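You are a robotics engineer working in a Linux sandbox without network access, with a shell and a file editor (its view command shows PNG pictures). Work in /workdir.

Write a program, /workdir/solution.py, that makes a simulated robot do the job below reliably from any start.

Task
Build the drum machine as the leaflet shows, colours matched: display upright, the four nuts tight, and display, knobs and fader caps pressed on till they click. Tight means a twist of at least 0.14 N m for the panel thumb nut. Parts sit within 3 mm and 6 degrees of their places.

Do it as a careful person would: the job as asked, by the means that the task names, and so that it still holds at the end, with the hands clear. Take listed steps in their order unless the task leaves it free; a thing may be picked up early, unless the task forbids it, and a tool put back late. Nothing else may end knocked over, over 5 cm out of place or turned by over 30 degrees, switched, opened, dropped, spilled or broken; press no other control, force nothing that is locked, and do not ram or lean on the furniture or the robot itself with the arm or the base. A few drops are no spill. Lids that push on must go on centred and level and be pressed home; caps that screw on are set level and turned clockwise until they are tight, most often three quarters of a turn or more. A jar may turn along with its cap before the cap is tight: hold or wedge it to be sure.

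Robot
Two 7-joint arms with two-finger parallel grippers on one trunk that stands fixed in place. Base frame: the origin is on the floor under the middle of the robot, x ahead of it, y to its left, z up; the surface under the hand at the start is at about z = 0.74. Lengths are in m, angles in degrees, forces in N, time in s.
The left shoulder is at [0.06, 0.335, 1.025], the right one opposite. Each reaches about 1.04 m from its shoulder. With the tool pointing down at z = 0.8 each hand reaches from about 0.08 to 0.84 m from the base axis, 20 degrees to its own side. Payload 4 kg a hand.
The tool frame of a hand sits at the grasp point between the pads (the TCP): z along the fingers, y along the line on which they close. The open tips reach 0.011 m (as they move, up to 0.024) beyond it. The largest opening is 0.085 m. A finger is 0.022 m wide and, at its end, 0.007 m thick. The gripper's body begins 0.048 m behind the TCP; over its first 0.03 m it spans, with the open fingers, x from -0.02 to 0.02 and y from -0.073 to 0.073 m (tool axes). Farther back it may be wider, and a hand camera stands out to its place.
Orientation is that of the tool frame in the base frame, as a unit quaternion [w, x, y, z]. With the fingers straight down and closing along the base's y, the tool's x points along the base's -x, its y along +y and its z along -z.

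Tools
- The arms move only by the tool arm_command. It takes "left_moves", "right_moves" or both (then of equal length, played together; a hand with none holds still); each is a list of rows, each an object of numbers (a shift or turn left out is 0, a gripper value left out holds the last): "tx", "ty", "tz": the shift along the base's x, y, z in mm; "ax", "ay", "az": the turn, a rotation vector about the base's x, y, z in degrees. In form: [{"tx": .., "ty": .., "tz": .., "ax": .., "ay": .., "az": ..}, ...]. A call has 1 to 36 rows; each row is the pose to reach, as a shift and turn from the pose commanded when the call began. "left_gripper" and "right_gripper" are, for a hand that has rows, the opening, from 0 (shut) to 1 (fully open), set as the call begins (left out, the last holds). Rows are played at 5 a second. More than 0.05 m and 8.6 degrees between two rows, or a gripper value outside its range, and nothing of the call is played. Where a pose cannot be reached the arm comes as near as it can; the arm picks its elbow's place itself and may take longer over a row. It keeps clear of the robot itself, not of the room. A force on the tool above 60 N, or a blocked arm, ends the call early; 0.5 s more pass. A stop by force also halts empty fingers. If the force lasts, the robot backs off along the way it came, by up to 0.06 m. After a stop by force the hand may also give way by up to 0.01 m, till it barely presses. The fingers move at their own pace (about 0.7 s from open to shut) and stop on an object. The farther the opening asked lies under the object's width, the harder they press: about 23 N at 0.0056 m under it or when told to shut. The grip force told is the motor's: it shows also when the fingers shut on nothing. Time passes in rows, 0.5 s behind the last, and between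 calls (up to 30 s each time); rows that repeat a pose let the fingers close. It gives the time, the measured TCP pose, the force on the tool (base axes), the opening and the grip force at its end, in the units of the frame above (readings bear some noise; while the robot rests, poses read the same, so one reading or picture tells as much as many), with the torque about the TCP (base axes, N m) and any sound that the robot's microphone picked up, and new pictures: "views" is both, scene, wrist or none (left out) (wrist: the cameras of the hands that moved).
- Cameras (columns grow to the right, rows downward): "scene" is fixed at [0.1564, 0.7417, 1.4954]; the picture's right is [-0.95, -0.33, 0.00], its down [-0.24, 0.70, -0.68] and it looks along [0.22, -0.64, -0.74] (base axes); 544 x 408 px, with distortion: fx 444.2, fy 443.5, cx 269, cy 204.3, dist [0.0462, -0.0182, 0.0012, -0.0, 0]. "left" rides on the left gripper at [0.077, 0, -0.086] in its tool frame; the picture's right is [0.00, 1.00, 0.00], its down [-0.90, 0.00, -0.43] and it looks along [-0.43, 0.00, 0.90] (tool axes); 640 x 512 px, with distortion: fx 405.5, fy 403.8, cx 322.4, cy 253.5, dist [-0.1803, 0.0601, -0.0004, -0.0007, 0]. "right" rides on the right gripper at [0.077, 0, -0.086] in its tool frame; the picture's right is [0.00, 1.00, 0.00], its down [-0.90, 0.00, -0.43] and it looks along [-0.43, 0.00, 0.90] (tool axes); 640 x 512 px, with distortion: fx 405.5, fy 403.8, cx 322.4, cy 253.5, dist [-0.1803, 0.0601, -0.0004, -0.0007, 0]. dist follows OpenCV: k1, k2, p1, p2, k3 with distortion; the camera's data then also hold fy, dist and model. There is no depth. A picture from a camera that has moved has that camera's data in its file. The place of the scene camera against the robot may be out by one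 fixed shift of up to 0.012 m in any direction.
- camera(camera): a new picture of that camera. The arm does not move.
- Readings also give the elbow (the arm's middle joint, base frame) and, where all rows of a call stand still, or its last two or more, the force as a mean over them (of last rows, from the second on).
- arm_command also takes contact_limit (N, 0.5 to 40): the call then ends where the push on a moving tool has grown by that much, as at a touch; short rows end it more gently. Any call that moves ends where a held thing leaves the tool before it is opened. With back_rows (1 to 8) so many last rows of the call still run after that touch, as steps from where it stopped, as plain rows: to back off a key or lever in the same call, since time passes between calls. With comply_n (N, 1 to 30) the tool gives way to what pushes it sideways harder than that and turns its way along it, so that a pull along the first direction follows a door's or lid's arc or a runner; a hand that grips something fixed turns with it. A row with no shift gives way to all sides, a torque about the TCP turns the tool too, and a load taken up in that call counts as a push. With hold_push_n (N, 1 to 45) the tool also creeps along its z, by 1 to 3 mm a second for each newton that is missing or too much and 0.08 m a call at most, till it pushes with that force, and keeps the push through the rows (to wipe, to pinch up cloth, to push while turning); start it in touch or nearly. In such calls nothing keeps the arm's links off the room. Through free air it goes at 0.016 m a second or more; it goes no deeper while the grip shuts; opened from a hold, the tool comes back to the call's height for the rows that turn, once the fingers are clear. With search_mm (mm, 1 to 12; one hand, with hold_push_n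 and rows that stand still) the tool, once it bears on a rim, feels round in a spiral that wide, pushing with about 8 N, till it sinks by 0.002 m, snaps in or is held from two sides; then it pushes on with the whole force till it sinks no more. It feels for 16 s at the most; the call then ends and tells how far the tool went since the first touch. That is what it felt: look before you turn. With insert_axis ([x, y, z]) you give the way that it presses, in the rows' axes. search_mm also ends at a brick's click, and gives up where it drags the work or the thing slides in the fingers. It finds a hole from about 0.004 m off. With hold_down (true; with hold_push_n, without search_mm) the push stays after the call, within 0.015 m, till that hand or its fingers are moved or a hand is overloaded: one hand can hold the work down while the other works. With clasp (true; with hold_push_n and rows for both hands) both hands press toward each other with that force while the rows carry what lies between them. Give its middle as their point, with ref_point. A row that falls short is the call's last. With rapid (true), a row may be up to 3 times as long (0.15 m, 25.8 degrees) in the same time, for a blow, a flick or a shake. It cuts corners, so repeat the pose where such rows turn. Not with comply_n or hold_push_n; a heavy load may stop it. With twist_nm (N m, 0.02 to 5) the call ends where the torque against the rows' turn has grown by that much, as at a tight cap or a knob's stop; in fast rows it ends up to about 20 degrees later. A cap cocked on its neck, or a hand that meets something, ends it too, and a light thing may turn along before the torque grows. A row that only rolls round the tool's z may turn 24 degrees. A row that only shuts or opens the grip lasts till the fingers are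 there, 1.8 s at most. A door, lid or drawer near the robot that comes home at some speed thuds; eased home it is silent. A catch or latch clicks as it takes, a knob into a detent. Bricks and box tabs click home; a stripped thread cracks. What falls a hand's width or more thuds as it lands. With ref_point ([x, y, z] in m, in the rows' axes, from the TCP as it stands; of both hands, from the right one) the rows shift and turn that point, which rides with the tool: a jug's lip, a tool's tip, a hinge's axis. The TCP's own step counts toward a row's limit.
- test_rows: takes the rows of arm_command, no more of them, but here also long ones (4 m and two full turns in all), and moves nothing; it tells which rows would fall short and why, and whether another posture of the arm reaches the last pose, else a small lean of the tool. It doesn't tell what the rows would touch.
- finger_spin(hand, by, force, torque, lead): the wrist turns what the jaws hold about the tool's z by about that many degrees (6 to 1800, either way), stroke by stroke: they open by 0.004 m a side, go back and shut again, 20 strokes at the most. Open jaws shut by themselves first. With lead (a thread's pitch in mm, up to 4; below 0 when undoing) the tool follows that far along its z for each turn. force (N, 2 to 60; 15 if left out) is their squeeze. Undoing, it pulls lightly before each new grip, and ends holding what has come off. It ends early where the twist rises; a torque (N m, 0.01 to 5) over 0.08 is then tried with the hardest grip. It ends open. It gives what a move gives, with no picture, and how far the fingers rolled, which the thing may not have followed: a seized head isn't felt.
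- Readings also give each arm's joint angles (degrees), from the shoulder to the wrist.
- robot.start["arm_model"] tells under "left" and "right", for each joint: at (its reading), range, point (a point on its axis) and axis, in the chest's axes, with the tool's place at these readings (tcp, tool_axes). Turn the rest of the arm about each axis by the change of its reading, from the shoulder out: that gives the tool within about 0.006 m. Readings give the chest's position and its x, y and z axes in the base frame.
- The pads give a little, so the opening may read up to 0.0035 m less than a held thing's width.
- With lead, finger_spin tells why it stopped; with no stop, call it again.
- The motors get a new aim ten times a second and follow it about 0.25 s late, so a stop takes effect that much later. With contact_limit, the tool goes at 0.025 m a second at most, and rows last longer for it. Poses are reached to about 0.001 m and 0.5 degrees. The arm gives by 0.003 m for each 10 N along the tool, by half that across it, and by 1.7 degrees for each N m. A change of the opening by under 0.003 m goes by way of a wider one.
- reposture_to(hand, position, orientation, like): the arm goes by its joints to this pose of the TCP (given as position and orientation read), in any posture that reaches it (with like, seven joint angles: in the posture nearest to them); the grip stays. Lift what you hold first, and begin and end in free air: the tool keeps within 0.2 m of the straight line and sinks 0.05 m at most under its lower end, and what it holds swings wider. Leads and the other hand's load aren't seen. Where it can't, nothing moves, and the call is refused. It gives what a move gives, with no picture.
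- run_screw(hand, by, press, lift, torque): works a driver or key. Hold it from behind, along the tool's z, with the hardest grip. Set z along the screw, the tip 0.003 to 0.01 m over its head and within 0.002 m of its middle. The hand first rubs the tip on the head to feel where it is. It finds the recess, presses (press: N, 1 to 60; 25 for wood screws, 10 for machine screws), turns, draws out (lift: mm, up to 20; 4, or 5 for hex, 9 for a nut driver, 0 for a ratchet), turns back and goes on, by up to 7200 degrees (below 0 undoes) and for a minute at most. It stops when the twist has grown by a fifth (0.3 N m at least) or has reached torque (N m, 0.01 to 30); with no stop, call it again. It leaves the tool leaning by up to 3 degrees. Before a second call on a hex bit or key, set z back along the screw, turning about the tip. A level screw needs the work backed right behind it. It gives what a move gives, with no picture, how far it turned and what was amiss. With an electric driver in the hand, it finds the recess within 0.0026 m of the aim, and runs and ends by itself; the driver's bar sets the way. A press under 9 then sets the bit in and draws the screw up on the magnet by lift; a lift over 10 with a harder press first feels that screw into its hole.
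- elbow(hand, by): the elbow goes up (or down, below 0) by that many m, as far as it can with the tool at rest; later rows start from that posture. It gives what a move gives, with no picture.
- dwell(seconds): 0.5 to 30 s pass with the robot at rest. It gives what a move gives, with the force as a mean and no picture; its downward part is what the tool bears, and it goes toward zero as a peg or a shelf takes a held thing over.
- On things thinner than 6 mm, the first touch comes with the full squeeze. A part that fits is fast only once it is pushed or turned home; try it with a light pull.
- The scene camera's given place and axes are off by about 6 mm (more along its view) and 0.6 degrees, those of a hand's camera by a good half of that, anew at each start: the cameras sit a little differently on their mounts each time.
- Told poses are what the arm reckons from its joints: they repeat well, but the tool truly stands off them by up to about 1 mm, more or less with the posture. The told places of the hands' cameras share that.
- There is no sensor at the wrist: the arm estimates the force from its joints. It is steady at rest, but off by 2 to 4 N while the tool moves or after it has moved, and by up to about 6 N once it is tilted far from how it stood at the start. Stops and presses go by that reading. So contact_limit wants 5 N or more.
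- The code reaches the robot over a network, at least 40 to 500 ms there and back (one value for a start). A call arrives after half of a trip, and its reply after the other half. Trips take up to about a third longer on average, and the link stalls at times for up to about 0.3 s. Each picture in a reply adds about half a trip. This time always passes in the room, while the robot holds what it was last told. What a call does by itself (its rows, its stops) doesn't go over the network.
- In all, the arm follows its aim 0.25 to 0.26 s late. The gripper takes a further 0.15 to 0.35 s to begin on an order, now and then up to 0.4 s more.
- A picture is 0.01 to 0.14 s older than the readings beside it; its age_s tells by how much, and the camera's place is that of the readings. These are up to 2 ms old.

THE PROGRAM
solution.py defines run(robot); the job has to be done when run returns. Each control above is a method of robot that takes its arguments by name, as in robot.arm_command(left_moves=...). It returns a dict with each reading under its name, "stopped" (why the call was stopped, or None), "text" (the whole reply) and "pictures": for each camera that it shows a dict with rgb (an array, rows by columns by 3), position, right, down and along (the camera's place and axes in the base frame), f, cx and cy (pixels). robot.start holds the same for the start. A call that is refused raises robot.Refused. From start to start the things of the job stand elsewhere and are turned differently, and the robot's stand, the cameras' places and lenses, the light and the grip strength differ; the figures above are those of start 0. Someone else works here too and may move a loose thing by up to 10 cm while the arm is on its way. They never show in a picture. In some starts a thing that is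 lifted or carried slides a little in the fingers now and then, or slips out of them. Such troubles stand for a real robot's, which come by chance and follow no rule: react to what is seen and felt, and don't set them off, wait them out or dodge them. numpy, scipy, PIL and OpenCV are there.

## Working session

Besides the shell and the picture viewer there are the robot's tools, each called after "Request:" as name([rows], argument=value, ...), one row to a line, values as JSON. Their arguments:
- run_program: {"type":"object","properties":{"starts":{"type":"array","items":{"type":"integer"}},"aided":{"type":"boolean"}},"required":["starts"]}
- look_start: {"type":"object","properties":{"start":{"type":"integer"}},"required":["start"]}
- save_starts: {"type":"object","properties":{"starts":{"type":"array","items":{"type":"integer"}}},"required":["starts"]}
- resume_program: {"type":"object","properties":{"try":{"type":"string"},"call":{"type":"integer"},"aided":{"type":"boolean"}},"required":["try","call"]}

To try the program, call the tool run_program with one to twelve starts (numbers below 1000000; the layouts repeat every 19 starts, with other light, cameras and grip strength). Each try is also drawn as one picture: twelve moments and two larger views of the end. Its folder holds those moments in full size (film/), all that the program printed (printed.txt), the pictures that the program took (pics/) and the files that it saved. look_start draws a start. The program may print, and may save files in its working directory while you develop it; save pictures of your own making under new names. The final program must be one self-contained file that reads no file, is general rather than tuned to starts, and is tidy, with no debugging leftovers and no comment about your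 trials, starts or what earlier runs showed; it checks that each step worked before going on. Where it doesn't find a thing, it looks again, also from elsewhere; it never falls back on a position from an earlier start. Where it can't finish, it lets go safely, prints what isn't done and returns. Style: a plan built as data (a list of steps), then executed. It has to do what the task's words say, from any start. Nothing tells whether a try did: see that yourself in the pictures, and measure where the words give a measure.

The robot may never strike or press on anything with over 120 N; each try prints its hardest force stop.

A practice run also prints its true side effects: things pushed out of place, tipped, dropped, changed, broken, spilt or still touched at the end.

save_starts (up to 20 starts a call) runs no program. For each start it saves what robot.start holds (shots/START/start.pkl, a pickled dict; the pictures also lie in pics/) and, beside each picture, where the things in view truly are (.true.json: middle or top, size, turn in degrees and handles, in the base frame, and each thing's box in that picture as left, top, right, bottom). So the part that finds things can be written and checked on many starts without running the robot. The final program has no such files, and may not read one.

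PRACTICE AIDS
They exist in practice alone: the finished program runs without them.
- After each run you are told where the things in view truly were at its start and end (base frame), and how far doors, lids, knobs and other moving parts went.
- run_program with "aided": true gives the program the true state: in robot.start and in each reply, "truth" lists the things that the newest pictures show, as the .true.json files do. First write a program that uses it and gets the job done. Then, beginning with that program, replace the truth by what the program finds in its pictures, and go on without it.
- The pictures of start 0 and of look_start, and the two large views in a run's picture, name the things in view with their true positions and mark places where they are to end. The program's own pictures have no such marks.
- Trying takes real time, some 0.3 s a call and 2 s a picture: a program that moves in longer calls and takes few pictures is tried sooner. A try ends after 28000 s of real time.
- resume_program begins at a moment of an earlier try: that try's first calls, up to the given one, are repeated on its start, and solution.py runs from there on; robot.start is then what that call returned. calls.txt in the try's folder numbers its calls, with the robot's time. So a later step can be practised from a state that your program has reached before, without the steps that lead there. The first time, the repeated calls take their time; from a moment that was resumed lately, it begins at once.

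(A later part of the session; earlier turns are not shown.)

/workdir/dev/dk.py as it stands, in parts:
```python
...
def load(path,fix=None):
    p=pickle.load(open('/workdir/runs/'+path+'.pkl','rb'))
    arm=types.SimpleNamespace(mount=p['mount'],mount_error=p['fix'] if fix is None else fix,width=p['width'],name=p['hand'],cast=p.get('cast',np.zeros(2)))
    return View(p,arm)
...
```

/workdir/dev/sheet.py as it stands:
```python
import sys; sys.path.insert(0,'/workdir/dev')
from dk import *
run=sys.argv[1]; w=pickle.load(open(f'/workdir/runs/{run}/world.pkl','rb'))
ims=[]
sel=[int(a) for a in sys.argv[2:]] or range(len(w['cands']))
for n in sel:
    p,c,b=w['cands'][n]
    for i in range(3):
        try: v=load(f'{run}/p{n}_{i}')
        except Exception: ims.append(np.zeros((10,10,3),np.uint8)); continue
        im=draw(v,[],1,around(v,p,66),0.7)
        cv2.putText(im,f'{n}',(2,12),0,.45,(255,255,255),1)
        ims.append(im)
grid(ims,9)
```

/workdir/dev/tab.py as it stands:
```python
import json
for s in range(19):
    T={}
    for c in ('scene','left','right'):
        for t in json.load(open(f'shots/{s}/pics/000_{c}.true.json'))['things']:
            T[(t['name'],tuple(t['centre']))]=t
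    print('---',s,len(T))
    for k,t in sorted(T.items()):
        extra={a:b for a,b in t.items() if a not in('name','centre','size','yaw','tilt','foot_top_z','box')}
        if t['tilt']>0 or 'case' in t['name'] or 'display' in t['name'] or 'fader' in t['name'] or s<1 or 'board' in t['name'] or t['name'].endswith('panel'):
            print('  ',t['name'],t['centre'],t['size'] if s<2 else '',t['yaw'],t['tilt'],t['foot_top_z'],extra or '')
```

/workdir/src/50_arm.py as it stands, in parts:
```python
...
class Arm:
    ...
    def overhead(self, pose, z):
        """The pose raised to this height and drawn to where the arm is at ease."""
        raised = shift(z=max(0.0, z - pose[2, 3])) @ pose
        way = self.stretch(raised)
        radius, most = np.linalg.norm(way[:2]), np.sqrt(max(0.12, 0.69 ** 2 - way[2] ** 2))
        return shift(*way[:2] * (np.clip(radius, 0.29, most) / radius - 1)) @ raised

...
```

Request:
run_program(starts=[0,2,4,5,6,7,8,9,11,12,13,15])

```text
start 0: the program ran to its end; ended at 76 s after 19 calls; force stops 0; side effects: none; picture: runs/019_start0/film.png
truly, at the start (base frame, m): drum machine case middle [0.53, 0.04, 0.769], turned -90.0 degrees; drum circuit board middle [0.55, 0.33, 0.776], turned -90.0 degrees; red drum pad middle [0.305, 0.448, 0.757], turned 159.0 degrees; orange drum pad middle [0.427, 0.221, 0.759], turned -16.0 degrees; yellow drum pad middle [0.431, 0.428, 0.759], turned 123.0 degrees; red drum pad middle [0.396, 0.153, 0.759], turned -38.0 degrees; orange drum pad middle [0.358, 0.288, 0.759], turned 57.0 degrees; yellow drum pad middle [0.303, 0.034, 0.756], turned -179.0 degrees; drum machine panel middle [0.547, -0.25, 0.777], turned -90.0 degrees; tempo display middle [0.322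, 0.084, 0.758], turned -174.0 degrees; panel thumb nut middle [0.41, 0.053, 0.755], turned -147.0 degrees; panel thumb nut middle [0.657, 0.084, 0.749], turned -89.0 degrees; panel thumb nut middle [0.416, -0.091, 0.755], turned -123.0 degrees; panel thumb nut middle [0.281, -0.159, 0.746], turned 68.0 degrees; red encoder knob middle [0.343, -0.055, 0.758], turned 15.0 degrees; yellow encoder knob middle [0.395, -0.158, 0.758], turned 6.0 degrees
truly, at the end (base frame, m): drum machine case middle [0.53, 0.04, 0.769], turned -90.0 degrees; drum circuit board middle [0.55, 0.33, 0.776], turned -90.0 degrees; red drum pad middle [0.305, 0.448, 0.757], turned 159.0 degrees; yellow drum pad middle [0.431, 0.428, 0.759], turned 123.0 degrees; red drum pad middle [0.396, 0.153, 0.759], turned -38.0 degrees; orange drum pad middle [0.358, 0.288, 0.759], turned 57.0 degrees; yellow drum pad middle [0.303, 0.034, 0.756], turned -179.0 degrees; drum machine panel middle [0.547, -0.25, 0.777], turned -90.0 degrees; tempo display middle [0.322, 0.084, 0.758], turned -174.0 degrees; panel thumb nut middle [0.41, 0.053, 0.755], turned -147.0 degrees; panel thumb nut middle [0.657, 0.084, 0.749], turned -89.0 degrees; panel thumb nut middle [0.416, -0.091, 0.755], turned -123.0 degrees; panel thumb nut middle [0.281, -0.159, 0.746], turned 68.0 degrees; red encoder knob middle [0.343, -0.055, 0.758], turned 15.0 degrees; yellow encoder knob middle [0.395, -0.158, 0.758], turned 6.0 degrees; green encoder knob middle [0.291, -0.074, 0.749], turned -78.0 degrees

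start 2: the program ran to its end; ended at 72 s after 19 calls; force stops 0; side effects: none; picture: runs/019_start2/film.png
truly, at the start (base frame, m): drum machine case middle [0.595, 0.098, 0.769], turned -89.0 degrees; drum circuit board middle [0.612, 0.388, 0.776], turned -89.0 degrees; red drum pad middle [0.493, 0.313, 0.759], turned 89.0 degrees; orange drum pad middle [0.455, 0.363, 0.759], turned -102.0 degrees; yellow drum pad middle [0.457, 0.527, 0.758], turned 116.0 degrees; red drum pad middle [0.42, 0.254, 0.759], turned -166.0 degrees; orange drum pad middle [0.389, 0.373, 0.759], turned 95.0 degrees; yellow drum pad middle [0.341, 0.475, 0.75], turned -160.0 degrees; drum machine panel middle [0.615, -0.192, 0.777], turned -89.0 degrees; tempo display middle [0.341, 0.069, 0.749], turned 167.0 degrees; panel thumb nut middle [0.365, 0.329, 0.749], turned 87.0 degrees; panel thumb nut middle [0.326, -0.163, 0.746], turned 177.0 degrees; panel thumb nut middle [0.353, 0.027, 0.746], turned 3.0 degrees; panel thumb nut middle [0.34, 0.184, 0.746], turned -12.0 degrees; red encoder knob middle [0.463, 0.106, 0.758], turned 44.0 degrees; yellow encoder knob middle [0.486, -0.218, 0.758], turned -88.0 degrees
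truly, at the end (base frame, m): drum machine case middle [0.595, 0.098, 0.769], turned -89.0 degrees; drum circuit board middle [0.612, 0.388, 0.776], turned -89.0 degrees; red drum pad middle [0.493, 0.313, 0.759], turned 89.0 degrees; orange drum pad middle [0.455, 0.363, 0.759], turned -102.0 degrees; yellow drum pad middle [0.457, 0.527, 0.758], turned 116.0 degrees; red drum pad middle [0.42, 0.254, 0.759], turned -166.0 degrees; orange drum pad middle [0.389, 0.373, 0.759], turned 95.0 degrees; yellow drum pad middle [0.341, 0.475, 0.75], turned -160.0 degrees; drum machine panel middle [0.615, -0.192, 0.777], turned -89.0 degrees; tempo display middle [0.341, 0.069, 0.749], turned 167.0 degrees; panel thumb nut middle [0.365, 0.329, 0.749], turned 87.0 degrees; panel thumb nut middle [0.326, -0.163, 0.746], turned 177.0 degrees; panel thumb nut middle [0.353, 0.027, 0.746], turned 3.0 degrees; panel thumb nut middle [0.34, 0.184, 0.746], turned -12.0 degrees; red encoder knob middle [0.463, 0.106, 0.758], turned 44.0 degrees; yellow encoder knob middle [0.486, -0.218, 0.758], turned -88.0 degrees

start 4: the program ran to its end; ended at 72 s after 19 calls; force stops 0; side effects: none; picture: runs/019_start4/film.png
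truly, at the start (base frame, m): drum machine case middle [0.53, 0.14, 0.769], turned -90.0 degrees; drum circuit board middle [0.55, 0.43, 0.776], turned -90.0 degrees; red drum pad middle [0.305, 0.497, 0.757], turned 75.0 degrees; orange drum pad middle [0.418, 0.424, 0.759], turned -165.0 degrees; yellow drum pad middle [0.285, 0.207, 0.75], turned 100.0 degrees; red drum pad middle [0.41, 0.348, 0.759], turned 31.0 degrees; orange drum pad middle [0.387, 0.54, 0.759], turned -172.0 degrees; yellow drum pad middle [0.318, 0.094, 0.759], turned 139.0 degrees; drum machine panel middle [0.547, -0.15, 0.777], turned -90.0 degrees; tempo display middle [0.287, 0.155, 0.749], turned 98.0 degrees; panel thumb nut middle [0.361, 0.28, 0.755], turned 140.0 degrees; panel thumb nut middle [0.28, 0.355, 0.746], turned 53.0 degrees; panel thumb nut middle [0.323, -0.195, 0.755], turned 44.0 degrees; panel thumb nut middle [0.416, 0.006, 0.755], turned -118.0 degrees; red encoder knob middle [0.335, 0.003, 0.758], turned -65.0 degrees; yellow encoder knob middle [0.345, -0.068, 0.758], turned -26.0 degrees
truly, at the end (base frame, m): drum machine case middle [0.53, 0.14, 0.769], turned -90.0 degrees; drum circuit board middle [0.55, 0.43, 0.776], turned -90.0 degrees; red drum pad middle [0.305, 0.497, 0.757], turned 75.0 degrees; orange drum pad middle [0.418, 0.424, 0.759], turned -165.0 degrees; yellow drum pad middle [0.285, 0.207, 0.75], turned 100.0 degrees; red drum pad middle [0.41, 0.348, 0.759], turned 31.0 degrees; orange drum pad middle [0.387, 0.54, 0.759], turned -172.0 degrees; yellow drum pad middle [0.318, 0.094, 0.759], turned 139.0 degrees; drum machine panel middle [0.547, -0.15, 0.777], turned -90.0 degrees; tempo display middle [0.287, 0.155, 0.749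], turned 98.0 degrees; panel thumb nut middle [0.361, 0.28, 0.755], turned 140.0 degrees; panel thumb nut middle [0.28, 0.355, 0.746], turned 53.0 degrees; red encoder knob middle [0.335, 0.003, 0.758], turned -65.0 degrees; yellow encoder knob middle [0.345, -0.068, 0.758], turned -26.0 degrees; blue encoder knob middle [0.641, 0.018, 0.758], turned 68.0 degrees; fader cap middle [0.329, 0.238, 0.756], turned -15.0 degrees

start 5: the program ran to its end; ended at 76 s after 19 calls; force stops 0; side effects: none; picture: runs/019_start5/film.png
truly, at the start (base frame, m): drum machine case middle [0.53, 0.09, 0.769], turned -90.0 degrees; drum circuit board middle [0.55, 0.38, 0.776], turned -90.0 degrees; red drum pad middle [0.423, 0.426, 0.759], turned -172.0 degrees; orange drum pad middle [0.374, 0.351, 0.759], turned 18.0 degrees; yellow drum pad middle [0.366, 0.257, 0.759], turned -78.0 degrees; red drum pad middle [0.417, 0.492, 0.759], turned -52.0 degrees; orange drum pad middle [0.291, 0.459, 0.75], turned -172.0 degrees; yellow drum pad middle [0.305, 0.352, 0.756], turned -85.0 degrees; drum machine panel middle [0.547, -0.2, 0.777], turned -90.0 degrees; tempo display middle [0.298, 0.147, 0.753], turned -175.0 degrees; panel thumb nut middle [0.376, 0.303, 0.755], turned 127.0 degrees; panel thumb nut middle [0.358, 0.171, 0.755], turned -108.0 degrees; panel thumb nut middle [0.288, 0.27, 0.746], turned -148.0 degrees; panel thumb nut middle [0.42, 0.13, 0.755], turned 85.0 degrees; red encoder knob middle [0.34, -0.227, 0.758], turned -121.0 degrees; yellow encoder knob middle [0.303, -0.031, 0.749], turned 117.0 degrees
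truly, at the end (base frame, m): drum machine case middle [0.53, 0.09, 0.769], turned -90.0 degrees; drum circuit board middle [0.55, 0.38, 0.776], turned -90.0 degrees; red drum pad middle [0.423, 0.426, 0.759], turned -172.0 degrees; orange drum pad middle [0.374, 0.351, 0.759], turned 18.0 degrees; yellow drum pad middle [0.366, 0.257, 0.759], turned -78.0 degrees; red drum pad middle [0.417, 0.492, 0.759], turned -52.0 degrees; orange drum pad middle [0.291, 0.459, 0.75], turned -172.0 degrees; yellow drum pad middle [0.305, 0.352, 0.756], turned -85.0 degrees; drum machine panel middle [0.547, -0.2, 0.777], turned -90.0 degrees; tempo display middle [0.298, 0.147, 0.753], turned -175.0 degrees; panel thumb nut middle [0.376, 0.303, 0.755], turned 127.0 degrees; panel thumb nut middle [0.358, 0.171, 0.755], turned -108.0 degrees; panel thumb nut middle [0.288, 0.27, 0.746], turned -148.0 degrees; panel thumb nut middle [0.42, 0.13, 0.755], turned 85.0 degrees; red encoder knob middle [0.34, -0.227, 0.758], turned -121.0 degrees; yellow encoder knob middle [0.303, -0.031, 0.749], turned 117.0 degrees

start 6: the program ran to its end; ended at 85 s after 19 calls; force stops 0; side effects: none; picture: runs/019_start6/film.png
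truly, at the start (base frame, m): drum machine case middle [0.48, -0.01, 0.769], turned -90.0 degrees; drum circuit board middle [0.5, 0.28, 0.776], turned -90.0 degrees; red drum pad middle [0.281, 0.136, 0.759], turned -74.0 degrees; orange drum pad middle [0.234, 0.273, 0.75], turned -94.0 degrees; yellow drum pad middle [0.302, 0.4, 0.759], turned 173.0 degrees; red drum pad middle [0.31, 0.197, 0.759], turned -87.0 degrees; orange drum pad middle [0.25, 0.404, 0.755], turned -82.0 degrees; yellow drum pad middle [0.258, 0.02, 0.757], turned -56.0 degrees; drum machine panel middle [0.497, -0.3, 0.777], turned -90.0 degrees; tempo display middle [0.366, 0.194, 0.758], turned -150.0 degrees; panel thumb nut middle [0.252, 0.332, 0.749], turned 89.0 degrees; panel thumb nut middle [0.22, -0.327, 0.746], turned 36.0 degrees; panel thumb nut middle [0.37, -0.054, 0.755], turned -94.0 degrees; panel thumb nut middle [0.245, -0.07, 0.746], turned 143.0 degrees; red encoder knob middle [0.268, -0.212, 0.758], turned 145.0 degrees; yellow encoder knob middle [0.311, -0.27, 0.758], turned 57.0 degrees
truly, at the end (base frame, m): drum machine case middle [0.48, -0.01, 0.769], turned -90.0 degrees; drum circuit board middle [0.5, 0.28, 0.776], turned -90.0 degrees; red drum pad middle [0.281, 0.136, 0.759], turned -74.0 degrees; orange drum pad middle [0.234, 0.273, 0.75], turned -94.0 degrees; yellow drum pad middle [0.302, 0.4, 0.759], turned 173.0 degrees; red drum pad middle [0.31, 0.197, 0.759], turned -87.0 degrees; orange drum pad middle [0.25, 0.404, 0.755], turned -82.0 degrees; yellow drum pad middle [0.258, 0.02, 0.757], turned -56.0 degrees; drum machine panel middle [0.497, -0.3, 0.777], turned -90.0 degrees; tempo display middle [0.366, 0.194, 0.758], turned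 -150.0 degrees; panel thumb nut middle [0.252, 0.332, 0.749], turned 89.0 degrees; panel thumb nut middle [0.22, -0.327, 0.746], turned 36.0 degrees; panel thumb nut middle [0.37, -0.054, 0.755], turned -94.0 degrees; panel thumb nut middle [0.245, -0.07, 0.746], turned 143.0 degrees; red encoder knob middle [0.268, -0.212, 0.758], turned 145.0 degrees; yellow encoder knob middle [0.311, -0.27, 0.758], turned 57.0 degrees

start 7: the program ran to its end; ended at 69 s after 19 calls; force stops 0; side effects: none; picture: runs/019_start7/film.png
truly, at the start (base frame, m): drum machine case middle [0.53, 0.14, 0.769], turned -90.0 degrees; drum circuit board middle [0.55, 0.43, 0.776], turned -90.0 degrees; red drum pad middle [0.407, 0.273, 0.759], turned 156.0 degrees; orange drum pad middle [0.356, 0.517, 0.759], turned 177.0 degrees; yellow drum pad middle [0.297, 0.428, 0.755], turned 11.0 degrees; red drum pad middle [0.33, 0.081, 0.759], turned 6.0 degrees; orange drum pad middle [0.341, 0.199, 0.759], turned -157.0 degrees; yellow drum pad middle [0.435, 0.555, 0.759], turned 47.0 degrees; drum machine panel middle [0.547, -0.15, 0.777], turned -90.0 degrees; tempo display middle [0.299, -0.017, 0.753], turned 71.0 degrees; panel thumb nut middle [0.287, 0.188, 0.746], turned -106.0 degrees; panel thumb nut middle [0.389, 0.035, 0.755], turned 73.0 degrees; panel thumb nut middle [0.358, 0.343, 0.755], turned -41.0 degrees; panel thumb nut middle [0.283, -0.089, 0.746], turned 5.0 degrees; red encoder knob middle [0.411, -0.21, 0.758], turned 125.0 degrees; yellow encoder knob middle [0.327, -0.238, 0.758], turned -131.0 degrees
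truly, at the end (base frame, m): drum machine case middle [0.53, 0.14, 0.769], turned -90.0 degrees; drum circuit board middle [0.55, 0.43, 0.776], turned -90.0 degrees; red drum pad middle [0.407, 0.273, 0.759], turned 156.0 degrees; orange drum pad middle [0.356, 0.517, 0.759], turned 177.0 degrees; yellow drum pad middle [0.297, 0.428, 0.755], turned 11.0 degrees; red drum pad middle [0.33, 0.081, 0.759], turned 6.0 degrees; orange drum pad middle [0.341, 0.199, 0.759], turned -157.0 degrees; yellow drum pad middle [0.435, 0.555, 0.759], turned 47.0 degrees; drum machine panel middle [0.547, -0.15, 0.777], turned -90.0 degrees; tempo display middle [0.299, -0.017, 0.753], turned 71.0 degrees; panel thumb nut middle [0.287, 0.188, 0.746], turned -106.0 degrees; panel thumb nut middle [0.389, 0.035, 0.755], turned 73.0 degrees; panel thumb nut middle [0.358, 0.343, 0.755], turned -41.0 degrees; panel thumb nut middle [0.283, -0.089, 0.746], turned 5.0 degrees; red encoder knob middle [0.411, -0.21, 0.758], turned 125.0 degrees; yellow encoder knob middle [0.327, -0.238, 0.758], turned -131.0 degrees

start 8: the program ran to its end; ended at 76 s after 19 calls; force stops 0; side effects: none; picture: runs/019_start8/film.png
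truly, at the start (base frame, m): drum machine case middle [0.591, 0.126, 0.769], turned 88.0 degrees; drum circuit board middle [0.6, 0.43, 0.776], turned -90.0 degrees; red drum pad middle [0.357, 0.317, 0.757], turned 101.0 degrees; orange drum pad middle [0.336, 0.466, 0.75], turned -173.0 degrees; yellow drum pad middle [0.359, 0.396, 0.758], turned -91.0 degrees; red drum pad middle [0.372, 0.239, 0.759], turned 141.0 degrees; orange drum pad middle [0.439, 0.524, 0.759], turned 110.0 degrees; yellow drum pad middle [0.388, 0.172, 0.759], turned -10.0 degrees; drum machine panel middle [0.597, -0.15, 0.777], turned -90.0 degrees; tempo display middle [0.452, 0.145, 0.758], turned 72.0 degrees; panel thumb nut middle [0.489, 0.422, 0.755], turned -32.0 degrees; panel thumb nut middle [0.407, 0.391, 0.755], turned 20.0 degrees; panel thumb nut middle [0.4, 0.087, 0.755], turned -149.0 degrees; panel thumb nut middle [0.334, -0.101, 0.746], turned -65.0 degrees; red encoder knob middle [0.439, 0.016, 0.758], turned 150.0 degrees; yellow encoder knob middle [0.403, -0.264, 0.758], turned 97.0 degrees
truly, at the end (base frame, m): drum machine case middle [0.591, 0.126, 0.769], turned 88.0 degrees; drum circuit board middle [0.6, 0.43, 0.776], turned -90.0 degrees; red drum pad middle [0.357, 0.317, 0.757], turned 101.0 degrees; orange drum pad middle [0.336, 0.466, 0.75], turned -173.0 degrees; yellow drum pad middle [0.359, 0.396, 0.758], turned -91.0 degrees; red drum pad middle [0.372, 0.239, 0.759], turned 141.0 degrees; orange drum pad middle [0.439, 0.524, 0.759], turned 110.0 degrees; yellow drum pad middle [0.388, 0.172, 0.759], turned -10.0 degrees; drum machine panel middle [0.597, -0.15, 0.777], turned -90.0 degrees; tempo display middle [0.452, 0.145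, 0.758], turned 72.0 degrees; panel thumb nut middle [0.489, 0.422, 0.755], turned -32.0 degrees; panel thumb nut middle [0.407, 0.391, 0.755], turned 20.0 degrees; panel thumb nut middle [0.4, 0.087, 0.755], turned -149.0 degrees; panel thumb nut middle [0.334, -0.101, 0.746], turned -65.0 degrees; red encoder knob middle [0.439, 0.016, 0.758], turned 150.0 degrees; yellow encoder knob middle [0.403, -0.264, 0.758], turned 97.0 degrees

start 9: the program ran to its end; ended at 74 s after 19 calls; force stops 0; side effects: none; picture: runs/019_start9/film.png
truly, at the start (base frame, m): drum machine case middle [0.608, 0.144, 0.769], turned -90.0 degrees; drum circuit board middle [0.629, 0.434, 0.776], turned -90.0 degrees; red drum pad middle [0.404, 0.296, 0.759], turned 24.0 degrees; orange drum pad middle [0.517, 0.574, 0.758], turned 160.0 degrees; yellow drum pad middle [0.426, 0.544, 0.759], turned 129.0 degrees; red drum pad middle [0.397, 0.483, 0.759], turned 146.0 degrees; orange drum pad middle [0.336, 0.327, 0.75], turned 177.0 degrees; yellow drum pad middle [0.348, 0.048, 0.75], turned 69.0 degrees; drum machine panel middle [0.624, -0.146, 0.777], turned -90.0 degrees; tempo display middle [0.398, 0.114, 0.758], turned -171.0 degrees; panel thumb nut middle [0.355, 0.227, 0.746], turned 79.0 degrees; panel thumb nut middle [0.505, 0.435, 0.755], turned -100.0 degrees; panel thumb nut middle [0.417, 0.404, 0.755], turned 180.0 degrees; panel thumb nut middle [0.352, -0.114, 0.746], turned -47.0 degrees; red encoder knob middle [0.467, -0.188, 0.758], turned 38.0 degrees; yellow encoder knob middle [0.467, 0.014, 0.758], turned -172.0 degrees
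truly, at the end (base frame, m): drum machine case middle [0.608, 0.144, 0.769], turned -90.0 degrees; drum circuit board middle [0.629, 0.434, 0.776], turned -90.0 degrees; red drum pad middle [0.404, 0.296, 0.759], turned 24.0 degrees; orange drum pad middle [0.517, 0.574, 0.758], turned 160.0 degrees; yellow drum pad middle [0.426, 0.544, 0.759], turned 129.0 degrees; red drum pad middle [0.397, 0.483, 0.759], turned 146.0 degrees; orange drum pad middle [0.336, 0.327, 0.75], turned 177.0 degrees; yellow drum pad middle [0.348, 0.048, 0.75], turned 69.0 degrees; drum machine panel middle [0.624, -0.146, 0.777], turned -90.0 degrees; tempo display middle [0.398, 0.114, 0.758], turned -171.0 degrees; panel thumb nut middle [0.355, 0.227, 0.746], turned 79.0 degrees; panel thumb nut middle [0.505, 0.435, 0.755], turned -100.0 degrees; panel thumb nut middle [0.417, 0.404, 0.755], turned 180.0 degrees; panel thumb nut middle [0.352, -0.114, 0.746], turned -47.0 degrees; red encoder knob middle [0.467, -0.188, 0.758], turned 38.0 degrees; yellow encoder knob middle [0.467, 0.014, 0.758], turned -172.0 degrees

start 11: the program ran to its end; ended at 72 s after 19 calls; force stops 0; side effects: none; picture: runs/019_start11/film.png
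truly, at the start (base frame, m): drum machine case middle [0.5, -0.014, 0.769], turned -89.0 degrees; drum circuit board middle [0.515, 0.276, 0.776], turned -89.0 degrees; red drum pad middle [0.348, 0.179, 0.759], turned -108.0 degrees; orange drum pad middle [0.329, 0.295, 0.759], turned -93.0 degrees; yellow drum pad middle [0.308, 0.406, 0.759], turned -154.0 degrees; red drum pad middle [0.248, 0.049, 0.75], turned -84.0 degrees; orange drum pad middle [0.4, 0.416, 0.758], turned -177.0 degrees; yellow drum pad middle [0.245, 0.278, 0.75], turned 148.0 degrees; drum machine panel middle [0.522, -0.304, 0.777], turned -89.0 degrees; tempo display middle [0.307, 0.116, 0.758], turned 117.0 degrees; panel thumb nut middle [0.304, -0.019, 0.755], turned -107.0 degrees; panel thumb nut middle [0.368, -0.354, 0.755], turned -9.0 degrees; panel thumb nut middle [0.312, -0.08, 0.755], turned 18.0 degrees; panel thumb nut middle [0.234, -0.186, 0.746], turned 18.0 degrees; red encoder knob middle [0.32, -0.278, 0.758], turned 124.0 degrees; yellow encoder knob middle [0.358, 0.0, 0.758], turned -70.0 degrees
truly, at the end (base frame, m): drum machine case middle [0.5, -0.014, 0.769], turned -89.0 degrees; drum circuit board middle [0.515, 0.276, 0.776], turned -89.0 degrees; red drum pad middle [0.348, 0.179, 0.759], turned -108.0 degrees; orange drum pad middle [0.329, 0.295, 0.759], turned -93.0 degrees; yellow drum pad middle [0.308, 0.406, 0.759], turned -154.0 degrees; red drum pad middle [0.248, 0.049, 0.75], turned -84.0 degrees; orange drum pad middle [0.4, 0.416, 0.758], turned -177.0 degrees; yellow drum pad middle [0.245, 0.278, 0.75], turned 148.0 degrees; drum machine panel middle [0.522, -0.304, 0.777], turned -89.0 degrees; tempo display middle [0.307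, 0.116, 0.758], turned 117.0 degrees; panel thumb nut middle [0.304, -0.019, 0.755], turned -107.0 degrees; panel thumb nut middle [0.368, -0.354, 0.755], turned -9.0 degrees; panel thumb nut middle [0.312, -0.08, 0.755], turned 18.0 degrees; panel thumb nut middle [0.234, -0.186, 0.746], turned 18.0 degrees; red encoder knob middle [0.32, -0.278, 0.758], turned 124.0 degrees; yellow encoder knob middle [0.358, 0.0, 0.758], turned -70.0 degrees

start 12: the program ran to its end; ended at 79 s after 19 calls; force stops 0; side effects: none; picture: runs/019_start12/film.png
truly, at the start (base frame, m): drum machine case middle [0.642, 0.155, 0.769], turned -89.0 degrees; drum circuit board middle [0.656, 0.445, 0.776], turned -89.0 degrees; red drum pad middle [0.495, 0.544, 0.759], turned -69.0 degrees; orange drum pad middle [0.442, 0.201, 0.759], turned -143.0 degrees; yellow drum pad middle [0.41, 0.5, 0.756], turned -6.0 degrees; red drum pad middle [0.437, 0.399, 0.759], turned -55.0 degrees; orange drum pad middle [0.41, 0.566, 0.757], turned -56.0 degrees; yellow drum pad middle [0.534, 0.492, 0.759], turned 98.0 degrees; drum machine panel middle [0.665, -0.135, 0.777], turned -89.0 degrees; tempo display middle [0.394, 0.102, 0.749], turned -85.0 degrees; panel thumb nut middle [0.443, -0.07, 0.755], turned -67.0 degrees; panel thumb nut middle [0.38, -0.011, 0.746], turned 145.0 degrees; panel thumb nut middle [0.454, 0.077, 0.755], turned -154.0 degrees; panel thumb nut middle [0.389, 0.253, 0.746], turned 81.0 degrees; red encoder knob middle [0.438, -0.216, 0.758], turned 149.0 degrees; yellow encoder knob middle [0.52, 0.038, 0.758], turned -115.0 degrees
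truly, at the end (base frame, m): drum machine case middle [0.642, 0.155, 0.769], turned -89.0 degrees; drum circuit board middle [0.656, 0.445, 0.776], turned -89.0 degrees; red drum pad middle [0.495, 0.544, 0.759], turned -69.0 degrees; orange drum pad middle [0.442, 0.201, 0.759], turned -143.0 degrees; yellow drum pad middle [0.41, 0.5, 0.756], turned -6.0 degrees; red drum pad middle [0.437, 0.399, 0.759], turned -55.0 degrees; orange drum pad middle [0.41, 0.566, 0.757], turned -56.0 degrees; yellow drum pad middle [0.534, 0.492, 0.759], turned 98.0 degrees; drum machine panel middle [0.665, -0.135, 0.777], turned -89.0 degrees; tempo display middle [0.394, 0.102, 0.749], turned -85.0 degrees; panel thumb nut middle [0.443, -0.07, 0.755], turned -67.0 degrees; panel thumb nut middle [0.38, -0.011, 0.746], turned 145.0 degrees; panel thumb nut middle [0.454, 0.077, 0.755], turned -154.0 degrees; panel thumb nut middle [0.389, 0.253, 0.746], turned 81.0 degrees; red encoder knob middle [0.438, -0.216, 0.758], turned 149.0 degrees; yellow encoder knob middle [0.52, 0.038, 0.758], turned -115.0 degrees

start 13: the program ran to its end; ended at 74 s after 19 calls; force stops 0; side effects: none; picture: runs/019_start13/film.png
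truly, at the start (base frame, m): drum machine case middle [0.58, -0.01, 0.769], turned -90.0 degrees; drum circuit board middle [0.6, 0.28, 0.776], turned -90.0 degrees; red drum pad middle [0.437, 0.078, 0.759], turned -100.0 degrees; orange drum pad middle [0.38, 0.125, 0.759], turned 42.0 degrees; yellow drum pad middle [0.442, 0.324, 0.759], turned -43.0 degrees; red drum pad middle [0.382, 0.203, 0.759], turned -26.0 degrees; orange drum pad middle [0.438, 0.381, 0.759], turned 163.0 degrees; yellow drum pad middle [0.41, 0.261, 0.759], turned -99.0 degrees; drum machine panel middle [0.597, -0.3, 0.777], turned -90.0 degrees; tempo display middle [0.353, 0.302, 0.754], turned -61.0 degrees; panel thumb nut middle [0.338, -0.033, 0.746], turned -104.0 degrees; panel thumb nut middle [0.328, 0.049, 0.746], turned 159.0 degrees; panel thumb nut middle [0.406, -0.337, 0.755], turned -97.0 degrees; panel thumb nut middle [0.483, -0.416, 0.755], turned 92.0 degrees; red encoder knob middle [0.439, -0.108, 0.758], turned 39.0 degrees; yellow encoder knob middle [0.392, -0.139, 0.758], turned -60.0 degrees
truly, at the end (base frame, m): drum machine case middle [0.58, -0.01, 0.769], turned -90.0 degrees; drum circuit board middle [0.6, 0.28, 0.776], turned -90.0 degrees; red drum pad middle [0.437, 0.078, 0.759], turned -100.0 degrees; orange drum pad middle [0.38, 0.125, 0.759], turned 42.0 degrees; yellow drum pad middle [0.442, 0.324, 0.759], turned -43.0 degrees; red drum pad middle [0.382, 0.203, 0.759], turned -26.0 degrees; orange drum pad middle [0.438, 0.381, 0.759], turned 163.0 degrees; yellow drum pad middle [0.41, 0.261, 0.759], turned -99.0 degrees; drum machine panel middle [0.597, -0.3, 0.777], turned -90.0 degrees; tempo display middle [0.353, 0.302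, 0.754], turned -61.0 degrees; panel thumb nut middle [0.338, -0.033, 0.746], turned -104.0 degrees; panel thumb nut middle [0.328, 0.049, 0.746], turned 159.0 degrees; panel thumb nut middle [0.406, -0.337, 0.755], turned -97.0 degrees; panel thumb nut middle [0.483, -0.416, 0.755], turned 92.0 degrees; red encoder knob middle [0.439, -0.108, 0.758], turned 39.0 degrees; yellow encoder knob middle [0.392, -0.139, 0.758], turned -60.0 degrees

start 15: the program ran to its end; ended at 70 s after 19 calls; force stops 0; side effects: none; picture: runs/019_start15/film.png
truly, at the start (base frame, m): drum machine case middle [0.53, 0.09, 0.769], turned -90.0 degrees; drum circuit board middle [0.55, 0.38, 0.776], turned -90.0 degrees; red drum pad middle [0.395, 0.521, 0.758], turned 99.0 degrees; orange drum pad middle [0.29, 0.459, 0.75], turned -31.0 degrees; yellow drum pad middle [0.299, 0.319, 0.756], turned -125.0 degrees; red drum pad middle [0.409, 0.299, 0.759], turned -105.0 degrees; orange drum pad middle [0.306, 0.231, 0.757], turned 59.0 degrees; yellow drum pad middle [0.379, 0.147, 0.759], turned 95.0 degrees; drum machine panel middle [0.547, -0.2, 0.777], turned -90.0 degrees; tempo display middle [0.286, 0.374, 0.749], turned 9.0 degrees; panel thumb nut middle [0.327, -0.038, 0.755], turned 133.0 degrees; panel thumb nut middle [0.283, -0.103, 0.746], turned 13.0 degrees; panel thumb nut middle [0.379, -0.254, 0.755], turned 130.0 degrees; panel thumb nut middle [0.378, 0.1, 0.755], turned 129.0 degrees; red encoder knob middle [0.302, 0.015, 0.749], turned 163.0 degrees; yellow encoder knob middle [0.291, 0.111, 0.749], turned 72.0 degrees
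truly, at the end (base frame, m): drum machine case middle [0.53, 0.09, 0.769], turned -90.0 degrees; drum circuit board middle [0.55, 0.38, 0.776], turned -90.0 degrees; red drum pad middle [0.395, 0.521, 0.758], turned 99.0 degrees; orange drum pad middle [0.29, 0.459, 0.75], turned -31.0 degrees; yellow drum pad middle [0.299, 0.319, 0.756], turned -125.0 degrees; red drum pad middle [0.409, 0.299, 0.759], turned -105.0 degrees; orange drum pad middle [0.306, 0.231, 0.757], turned 59.0 degrees; yellow drum pad middle [0.379, 0.147, 0.759], turned 95.0 degrees; drum machine panel middle [0.547, -0.2, 0.777], turned -90.0 degrees; tempo display middle [0.286, 0.374, 0.749], turned 9.0 degrees; panel thumb nut middle [0.327, -0.038, 0.755], turned 133.0 degrees; panel thumb nut middle [0.283, -0.103, 0.746], turned 13.0 degrees; panel thumb nut middle [0.379, -0.254, 0.755], turned 130.0 degrees; panel thumb nut middle [0.378, 0.1, 0.755], turned 129.0 degrees; red encoder knob middle [0.302, 0.015, 0.749], turned 163.0 degrees; yellow encoder knob middle [0.291, 0.111, 0.749], turned 72.0 degrees
```

```bash
cd /workdir && for r in runs/019*; do echo $r $(head -1 $r/timing.txt) $(tail -1 $r/timing.txt); done; cat runs/019_start0/timing.txt
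```

```text
runs/019_start0 19:07:41 ('dwell', 67.6, 18.96, 75.5, 0)
runs/019_start11 19:06:00 ('dwell', 85.3, 20.27, 72.2, 0)
runs/019_start12 19:06:00 ('dwell', 89.7, 19.69, 78.6, 0)
runs/019_start13 19:06:01 ('dwell', 82.5, 18.5, 73.8, 0)
runs/019_start15 19:09:01 ('dwell', 72.4, 19.39, 69.8, 0)
runs/019_start2 19:07:53 ('dwell', 62.7, 18.01, 71.8, 0)
runs/019_start4 19:07:43 ('dwell', 65.6, 17.77, 71.5, 0)
runs/019_start5 19:08:51 ('dwell', 76.7, 18.72, 75.9, 0)
runs/019_start6 19:07:45 ('dwell', 80.5, 20.86, 84.9, 0)
runs/019_start7 19:05:51 ('dwell', 79.3, 18.5, 69.0, 0)
runs/019_start8 19:08:48 ('dwell', 77.8, 20.24, 75.8, 0)
runs/019_start9 19:08:53 ('dwell', 77.0, 19.84, 73.7, 0)
19:07:41
('reposture_to', 0.0, 6.1, 3.9, 0)
('reposture_to', 6.1, 10.91, 14.0, 0)
('arm_command', 17.0, 3.63, 15.4, 1)
('reposture_to', 20.7, 1.81, 17.5, 0)
('arm_command', 22.5, 2.62, 18.9, 1)
('reposture_to', 25.1, 3.35, 22.4, 0)
('arm_command', 28.5, 2.39, 23.8, 1)
('reposture_to', 30.9, 1.81, 26.0, 0)
('arm_command', 32.7, 1.85, 27.4, 1)
('reposture_to', 34.6, 4.2, 33.2, 0)
('reposture_to', 38.8, 6.4, 41.1, 0)
('arm_command', 45.2, 2.44, 42.5, 1)
('reposture_to', 47.6, 2.0, 44.5, 0)
('arm_command', 49.6, 2.46, 45.9, 1)
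('reposture_to', 52.1, 3.13, 49.5, 0)
('arm_command', 55.2, 6.2, 50.9, 1)
('reposture_to', 61.5, 3.15, 53.1, 0)
('arm_command', 64.6, 2.87, 54.5, 1)
('dwell', 67.6, 18.96, 75.5, 0)
```

```bash
cd /workdir
cat dev/expbase.py dev/exp6.py | cut -c1-220; tail -32 runs/015_start0/printed.txt | cut -c1-250
```

```text
import types
def arms(robot,run='007_start0'):
    st=pickle.load(open('/workdir/shots/0/start.pkl','rb')); now=robot.start; out=[]
    for h,n in(('left','case0'),('right','cr0')):
        a=Arm(types.SimpleNamespace(start=st),h); a.robot=robot; a.read(now); a.aim,a.steady=a.pose,1; out.append(a)
    out[0].mount_error=pickle.load(open('/workdir/dev/cl_fix0.pkl','rb'))[0]
    out[1].mount_error=pickle.load(open('/workdir/dev/cr_fix0.pkl','rb'))[0]
    return out
def best(arm,part,seat,grips):
    opts=[]
    for g in grips:
        q1=arm.posture(shift(z=.05)@part@g)
        if q1 is None: continue
        for sy in seat:
            q2=arm.posture(shift(z=.05)@sy@g,q1)
            if q2 is not None: opts.append((max(abs(q1[6]),abs(q2[6]))+abs(q1[6]-q2[6])*.3,len(opts),g,sy,q1))
    return min(opts)[2:]
def fetch(arm,tag,shape,xy,yaw,z,width,tipz,yaws,seat,syms):
    part=frame(turn(Z,yaw),(*xy,z))
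    g,seat,q=best(arm,part,[seat@frame(turn(Z,a)) for a in syms],[frame(turn(Z,a)@DOWN,(0,0,tip_reach(width)+tipz)) for a in yaws])
    arm.go(frame(arm.aim[:3,:3],[*arm.aim[:2,3],.90]))
    arm.swing_to(shift(z=.12)@part@g,q)
    v=keep(arm.look(shift(z=.035)@part@g@shift(x=-.03),width=width+.012),tag+'_a'); p,s=track([v],shape,part,(8,6,4,3,2,1.5),FLAT)
    if shape in(NUT,KNOB): p=frame(part[:3,:3],p[:3,3])
    print(tag,'seen',ps(p),round(s,2)); part=p
    arm.go(shift(z=.03)@part@g,part@g,part@g,stride=.01,contact_limit=8)
    arm.go(width=0); say('shut',arm)
    v=keep(arm.look(shift(z=.06)@part@g,stride=.02),tag+'_b'); p,s=track([v],shape,v.tool@inverse(g),(5,3,2,1.5)); print('  in hand',ps(inverse(v.tool@inverse(g))@p),round(s,2))
    return g,seat
def bring(arm,tag,shape,g,seat,ref,refshape,z):
    v=keep(arm.look(shift(z=.055)@seat@g,shift(z=z)@seat@g),tag+'_c')
    p,s=track([v],shape,v.tool@inverse(g),(5,3,2,1.5)); print('  in hand',ps(inverse(v.tool@inverse(g))@p),round(s,2))
    r,s=track([v],refshape,ref,(4,3,2,1.5),LEVEL,[(shape,p)]); print('  ref',ps(r),round(s,2))
    return r@inverse(ref)@seat
def feel(arm,g,seat,zs,limit=6):
    for z in zs:
        st=arm.go(shift(z=z*MM)@seat@g,stride=.002,contact_limit=limit); say(f'  z{z} -> {np.round((inverse(seat)@arm.pose@inverse(g))[:3,3]/MM,1)}',arm)
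        if st: return True
def push(arm,g,seat,n,rows=8,**kw):
    arm.go(*[arm.aim]*rows,hold_push_n=n,**kw); say(f'  push {n} -> {np.round((inverse(seat)@arm.pose@inverse(g))[:3,3]/MM,1)}',arm)
def leave(arm,tag,shape,seat,width,cover=()):
    arm.go(width=width+.005); say('  open',arm)
    v=keep(arm.look(shift(z=.04)@arm.aim,stride=.01),tag+'_d'); p,s=track([v],shape,seat,(5,3,2,1.5),LEVEL,cover); print('  left at',ps(inverse(seat)@p),round(s,2))
import types
def arms(robot,run='007_start0'):
    st=pickle.load(open('/workdir/shots/0/start.pkl','rb')); now=robot.start; out=[]
    for h,n in(('left','case0'),('right','cr0')):
        a=Arm(types.SimpleNamespace(start=st),h); a.robot=robot; a.read(now); a.aim,a.steady=a.pose,1; out.append(a)
    out[0].mount_error=pickle.load(open('/workdir/dev/cl_fix0.pkl','rb'))[0]
    out[1].mount_error=pickle.load(open('/workdir/dev/cr_fix0.pkl','rb'))[0]
    return out
def best(arm,part,seat,grips):
    opts=[]
    for g in grips:
        q1=arm.posture(shift(z=.05)@part@g)
        if q1 is None: continue
        for sy in seat:
            q2=arm.posture(shift(z=.05)@sy@g,q1)
            if q2 is not None: opts.append((max(abs(q1[6]),abs(q2[6]))+abs(q1[6]-q2[6])*.3,len(opts),g,sy,q1))
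    return min(opts)[2:]
def fetch(arm,tag,shape,xy,yaw,z,width,tipz,yaws,seat,syms):
    part=frame(turn(Z,yaw),(*xy,z))
    g,seat,q=best(arm,part,[seat@frame(turn(Z,a)) for a in syms],[frame(turn(Z,a)@DOWN,(0,0,tip_reach(width)+tipz)) for a in yaws])
    arm.go(frame(arm.aim[:3,:3],[*arm.aim[:2,3],.90]))
    arm.swing_to(shift(z=.12)@part@g,q)
    v=keep(arm.look(shift(z=.035)@part@g@shift(x=-.03),width=width+.012),tag+'_a'); p,s=track([v],shape,part,(8,6,4,3,2,1.5),FLAT)
    if shape in(NUT,KNOB): p=frame(part[:3,:3],p[:3,3])
    print(tag,'seen',ps(p),round(s,2)); part=p
    arm.go(shift(z=.03)@part@g,part@g,part@g,stride=.01,contact_limit=8)
    arm.go(width=0); say('shut',arm)
    v=keep(arm.look(shift(z=.06)@part@g,stride=.02),tag+'_b'); p,s=track([v],shape,v.tool@inverse(g),(5,3,2,1.5)); print('  in hand',ps(inverse(v.tool@inverse(g))@p),round(s,2))
    return g,seat
def bring(arm,tag,shape,g,seat,ref,refshape,z):
    v=keep(arm.look(shift(z=.055)@seat@g,shift(z=z)@seat@g),tag+'_c')
    p,s=track([v],shape,v.tool@inverse(g),(5,3,2,1.5)); print('  in hand',ps(inverse(v.tool@inverse(g))@p),round(s,2))
    r,s=track([v],refshape,ref,(4,3,2,1.5),LEVEL,[(shape,p)]); print('  ref',ps(r),round(s,2))
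    return r@inverse(ref)@seat
def feel(arm,g,seat,zs,limit=6):
    for z in zs:
        st=arm.go(shift(z=z*MM)@seat@g,stride=.002,contact_limit=limit); say(f'  z{z} -> {np.round((inverse(seat)@arm.pose@inverse(g))[:3,3]/MM,1)}',arm)
        if st: return True
def push(arm,g,seat,n,rows=8,**kw):
    arm.go(*[arm.aim]*rows,hold_push_n=n,**kw); say(f'  push {n} -> {np.round((inverse(seat)@arm.pose@inverse(g))[:3,3]/MM,1)}',arm)
def leave(arm,tag,shape,seat,width,cover=()):
    arm.go(width=width+.005); say('  open',arm)
    v=keep(arm.look(shift(z=.04)@arm.aim,stride=.01),tag+'_d'); p,s=track([v],shape,seat,(5,3,2,1.5),LEVEL,cover); print('  left at',ps(inverse(seat)@p),round(s,2))
def run(robot):
    L,R=arms(robot)
    panel=frame(turn(Z,-90),(.5305,.0403,.7788))
    R.go(shift(z=.06)@R.aim)
    g,seat=fetch(R,'knob1',KNOB,(.395,-.158),0,.7487,.0175,.005,(0,180),panel@shift(-.040,.046),(0,180))
    bring(R,'knob1',KNOB,g,seat,panel,PANEL,.020); feel(R,g,seat,(14,12,11,10,9,8,7,6,5,4,3,2,1,0,-1),5)
    keep(R.look(),'knob1_on')
    for n in(6,9,12,15,18,22,28): push(R,g,seat,n)
    leave(R,'knob1',KNOB,seat,.0175)
    g,seat=fetch(R,'cap1',CAP,(.4302,-.174),-3,.7487,.0196,.004,(0,180),panel@shift(.068,-.012),(0,180))
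    bring(R,'cap1',CAP,g,seat,panel,PANEL,.016); feel(R,g,seat,(11,10,9,8,7,6,5,4,3,2,1,0,-1),5)
    keep(R.look(),'cap1_on')
    for n in(6,9,12,15,18,22,28): push(R,g,seat,n)
    leave(R,'cap1',CAP,seat,.0196)
    keep(R.look(downward([.53,.04,.88],-90,25)),'end')
[720.8]   push 18 -> [ 0.2 -0.4 -2. ]: p [0.5768 0.0805 0.8055] hd -90.16 tilt 0.26 F [-3.5  0.3 17.2] T [-0.63, 0.33, -0.1] w 0.0176 22.6 
[723.2]   push 22 -> [ 0.9 -0.7 -4.7]: p [0.5771 0.0812 0.8028] hd -90.16 tilt 0.26 F [-4.4 -0.4 22.6] T [-0.72, 0.6, -0.07] w 0.0176 22.6 
[725.6]   push 28 -> [ 1.  -0.8 -4.7]: p [0.5772 0.0812 0.8028] hd -90.16 tilt 0.23 F [-4.9 -3.6 27.1] T [-0.38, 0.62, -0.05] w 0.0176 22.9 
[727.4]   open: p [0.5775 0.0812 0.8024] hd -90.16 tilt 0.11 F [2.4 3.3 0.9] T [-0.37, 0.37, -0.03] w 0.0227 0.1 
  left at [-0.5  -0.21 -1.13] hd -4.04 tilt 0.00 0.63
cap1 seen [ 430.04 -174.11  748.7 ] hd -4.16 tilt 0.00 0.83
[742.4] shut: p [ 0.4304 -0.1742  0.7764] hd 175.64 tilt 0.23 F [1.5 2.1 2. ] T [-0.28, 0.18, -0.02] w 0.0202 23.4 
  in hand [-0.22 -0.76 -0.1 ] hd 0.12 tilt 0.86 0.83
  in hand [ 0.15 -0.75 -0.15] hd 0.21 tilt 1.47 0.83
  ref [530.68  40.18 778.98] hd -90.08 tilt 0.00 0.8
[749.9]   z11 -> [-0.1 -0.5 10.7]: p [ 0.519  -0.0278  0.8171] hd -89.68 tilt 0.11 F [-0.3  3.4  1.9] T [-0.37, -0.07, 0.08] w 0.0202 22.6 
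[750.9]   z10 -> [-0.1  0.6  9.6]: p [ 0.5178 -0.0278  0.816 ] hd -89.68 tilt 0.16 F [2.1 3.4 0.3] T [-0.34, 0.34, 0.05] w 0.0202 23.2 
[751.9]   z9 -> [0.  0.4 9.1]: p [ 0.5181 -0.0277  0.8155] hd -89.68 tilt 0.11 F [2.4 2.3 0.7] T [-0.23, 0.41, -0.02] w 0.0202 23.2 
[752.9]   z8 -> [-0.2  0.4  7.8]: p [ 0.5181 -0.0279  0.8142] hd -89.68 tilt 0.11 F [1.6 1.4 0.9] T [-0.07, 0.3, -0.03] w 0.0202 22.7 
[753.9]   z7 -> [-0.  -0.9  6.9]: p [ 0.5193 -0.0277  0.8133] hd -90.16 tilt 0.16 F [3.7 2.8 1.9] T [-0.4, 0.6, -0.1] w 0.0202 22.7 
[754.9]   z6 -> [-0.2 -0.6  5.9]: p [ 0.519  -0.0279  0.8123] hd -90.16 tilt 0.16 F [2.6 1.7 0.1] T [-0.27, 0.39, -0.05] w 0.0202 22.8 
[755.9]   z5 -> [-0.1 -0.4  5. ]: p [ 0.5189 -0.0278  0.8114] hd -90.16 tilt 0.11 F [2.8 3.3 1.6] T [-0.47, 0.42, -0.03] w 0.0202 23.3 
[756.9]   z4 -> [-0.  -0.6  3.7]: p [ 0.519  -0.0277  0.8101] hd -90.16 tilt 0.16 F [2.  1.9 0.2] T [-0.48, 0.24, -0.04] w 0.0202 22.9 
[757.8]   z3 -> [ 0.2 -0.4  3.5]: p [ 0.5188 -0.0275  0.8099] hd -90.16 tilt 0.16 F [ 2.4  3.  -0.3] T [-0.46, 0.29, -0.02] w 0.0202 22.8 
[758.8]   z2 -> [ 0.2 -0.3  2. ]: p [ 0.5187 -0.0275  0.8084] hd -90.16 tilt 0.16 F [2.2 1.2 2.7] T [-0.16, 0.33, -0.08] w 0.0202 23.1 
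[759.8]   z1 -> [ 0.3 -0.   0.7]: p [ 0.5187 -0.0274  0.8071] hd -89.68 tilt 0.41 F [2.6 3.2 2.6] T [-0.38, 0.39, -0.08] w 0.0202 23.1 
[760.8]   z0 -> [ 0.2 -0.1  0.4]: p [ 0.5188 -0.0274  0.8068] hd -89.68 tilt 0.36 F [0.2 2.  3.9] T [-0.27, 0.04, -0.04] w 0.0202 23.1 
[761.9]   z-1 -> [0.2 0.1 0.4]: p [ 0.5185 -0.0275  0.8068] hd -90.16 tilt 0.16 F [3.  3.4 3.7] T [-0.46, 0.43, 0.02] w 0.0202 22.6 
[765.6]   push 6 -> [ 0.3 -0.2  0.3]: p [ 0.5188 -0.0274  0.8067] hd -90.16 tilt 0.16 F [1.2 1.4 6.9] T [-0.28, 0.31, 0.01] w 0.0202 22.8 
[768.0]   push 9 -> [ 0.3 -0.2  0.2]: p [ 0.5187 -0.0274  0.8066] hd -90.16 tilt 0.0 F [2.4 2.5 8.9] T [-0.43, 0.36, -0.02] w 0.0202 22.9 
[770.4]   push 12 -> [-0.1 -0.4 -0.8]: p [ 0.5188 -0.0278  0.8056] hd -90.16 tilt 0.16 F [ 1.   1.7 12.7] T [-0.47, 0.3, -0.03] w 0.0202 22.9 ['heard: snap']
[772.8]   push 15 -> [-0.  -0.4 -0.8]: p [ 0.5188 -0.0277  0.8056] hd -90.16 tilt 0.16 F [ 0.3  0.6 14.6] T [-0.33, 0.28, -0.03] w 0.0202 22.9 
[775.2]   push 18 -> [-0.  -0.4 -0.8]: p [ 0.5188 -0.0277  0.8056] hd -90.16 tilt 0.16 F [-0.3  0.3 17.8] T [-0.45, 0.34, -0.04] w 0.0202 22.8 
[777.5]   push 22 -> [-0.  -0.4 -0.8]: p [ 0.5188 -0.0277  0.8056] hd -90.16 tilt 0.16 F [-1.2  0.  21.7] T [-0.54, 0.41, -0.03] w 0.0202 22.6 
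[779.9]   push 28 -> [ 0.7 -0.6 -4.1]: p [ 0.519  -0.027   0.8023] hd -90.16 tilt 0.16 F [-3.7 -4.6 27.1] T [-0.1, 0.44, 0.06] w 0.0202 22.6 
[782.0]   open: p [ 0.5195 -0.0271  0.8021] hd -90.16 tilt 0.16 F [ 3.5  2.7 -0.8] T [-0.29, 0.5, -0.08] w 0.0245 0.0 
  left at [ 0.32  0.08 -0.51] hd -0.36 tilt 0.00 0.88
```

```bash
cd /workdir && python3 dev/sheet.py 018_start3; python3 - <<'E'
import json,glob,pickle
for s in range(19):
    seen={}
    for f in glob.glob(f'shots/{s}/pics/*.true.json'):
        d=json.load(open(f))
        d=d if isinstance(d,list) else d.get('things',d)
        if s==0 and not seen: print(d[3] if isinstance(d,list) else d)
        break
    break
E
python3 dev/tab.py | grep -v "board\|panel \[\|case" | awk '/---/{printf "\n%s: ",$2;next} {n=NF; if($(n-2)>=30) printf "%s%s%s(%s %s t%s) ", $1,$2,$3,$(n-6),$(n-5),$(n-2)}'
```

```text
{'name': 'orange drum pad', 'centre': [0.427, 0.221, 0.759], 'size': [0.031, 0.031, 0.021], 'yaw': -16.0, 'tilt': 0, 'foot_top_z': [0.749, 0.77], 'box': [212, 226, 233, 245]}

0: panelthumbnut([0.02, 0.02, t90) 
1: panelthumbnut([0.02, 0.02, t90) tempodisplay[0.245,([0.036, 0.022, t90) 
2: panelthumbnut([0.365, 0.329, t90) 
3: panelthumbnut([0.339, 0.067, t180) tempodisplay[0.341,([0.341, 0.108, t90) 
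4: 
5: 
6: panelthumbnut([0.252, 0.332, t90) 
7: 
8: yellowdrumpad([0.359, 0.396, t35) 
9: 
10: panelthumbnut([0.803, 0.014, t54) 
11: orangedrumpad([0.4, 0.416, t36) 
12: 
13: 
14: panelthumbnut([0.306, 0.196, t48) 
15: reddrumpad([0.395, 0.521, t30) yellowencoderknob([0.291, 0.111, t88) 
16: 
17: panelthumbnut([0.303, 0.194, t49) 
18: orangedrumpad([0.441, 0.471, t30) 
```

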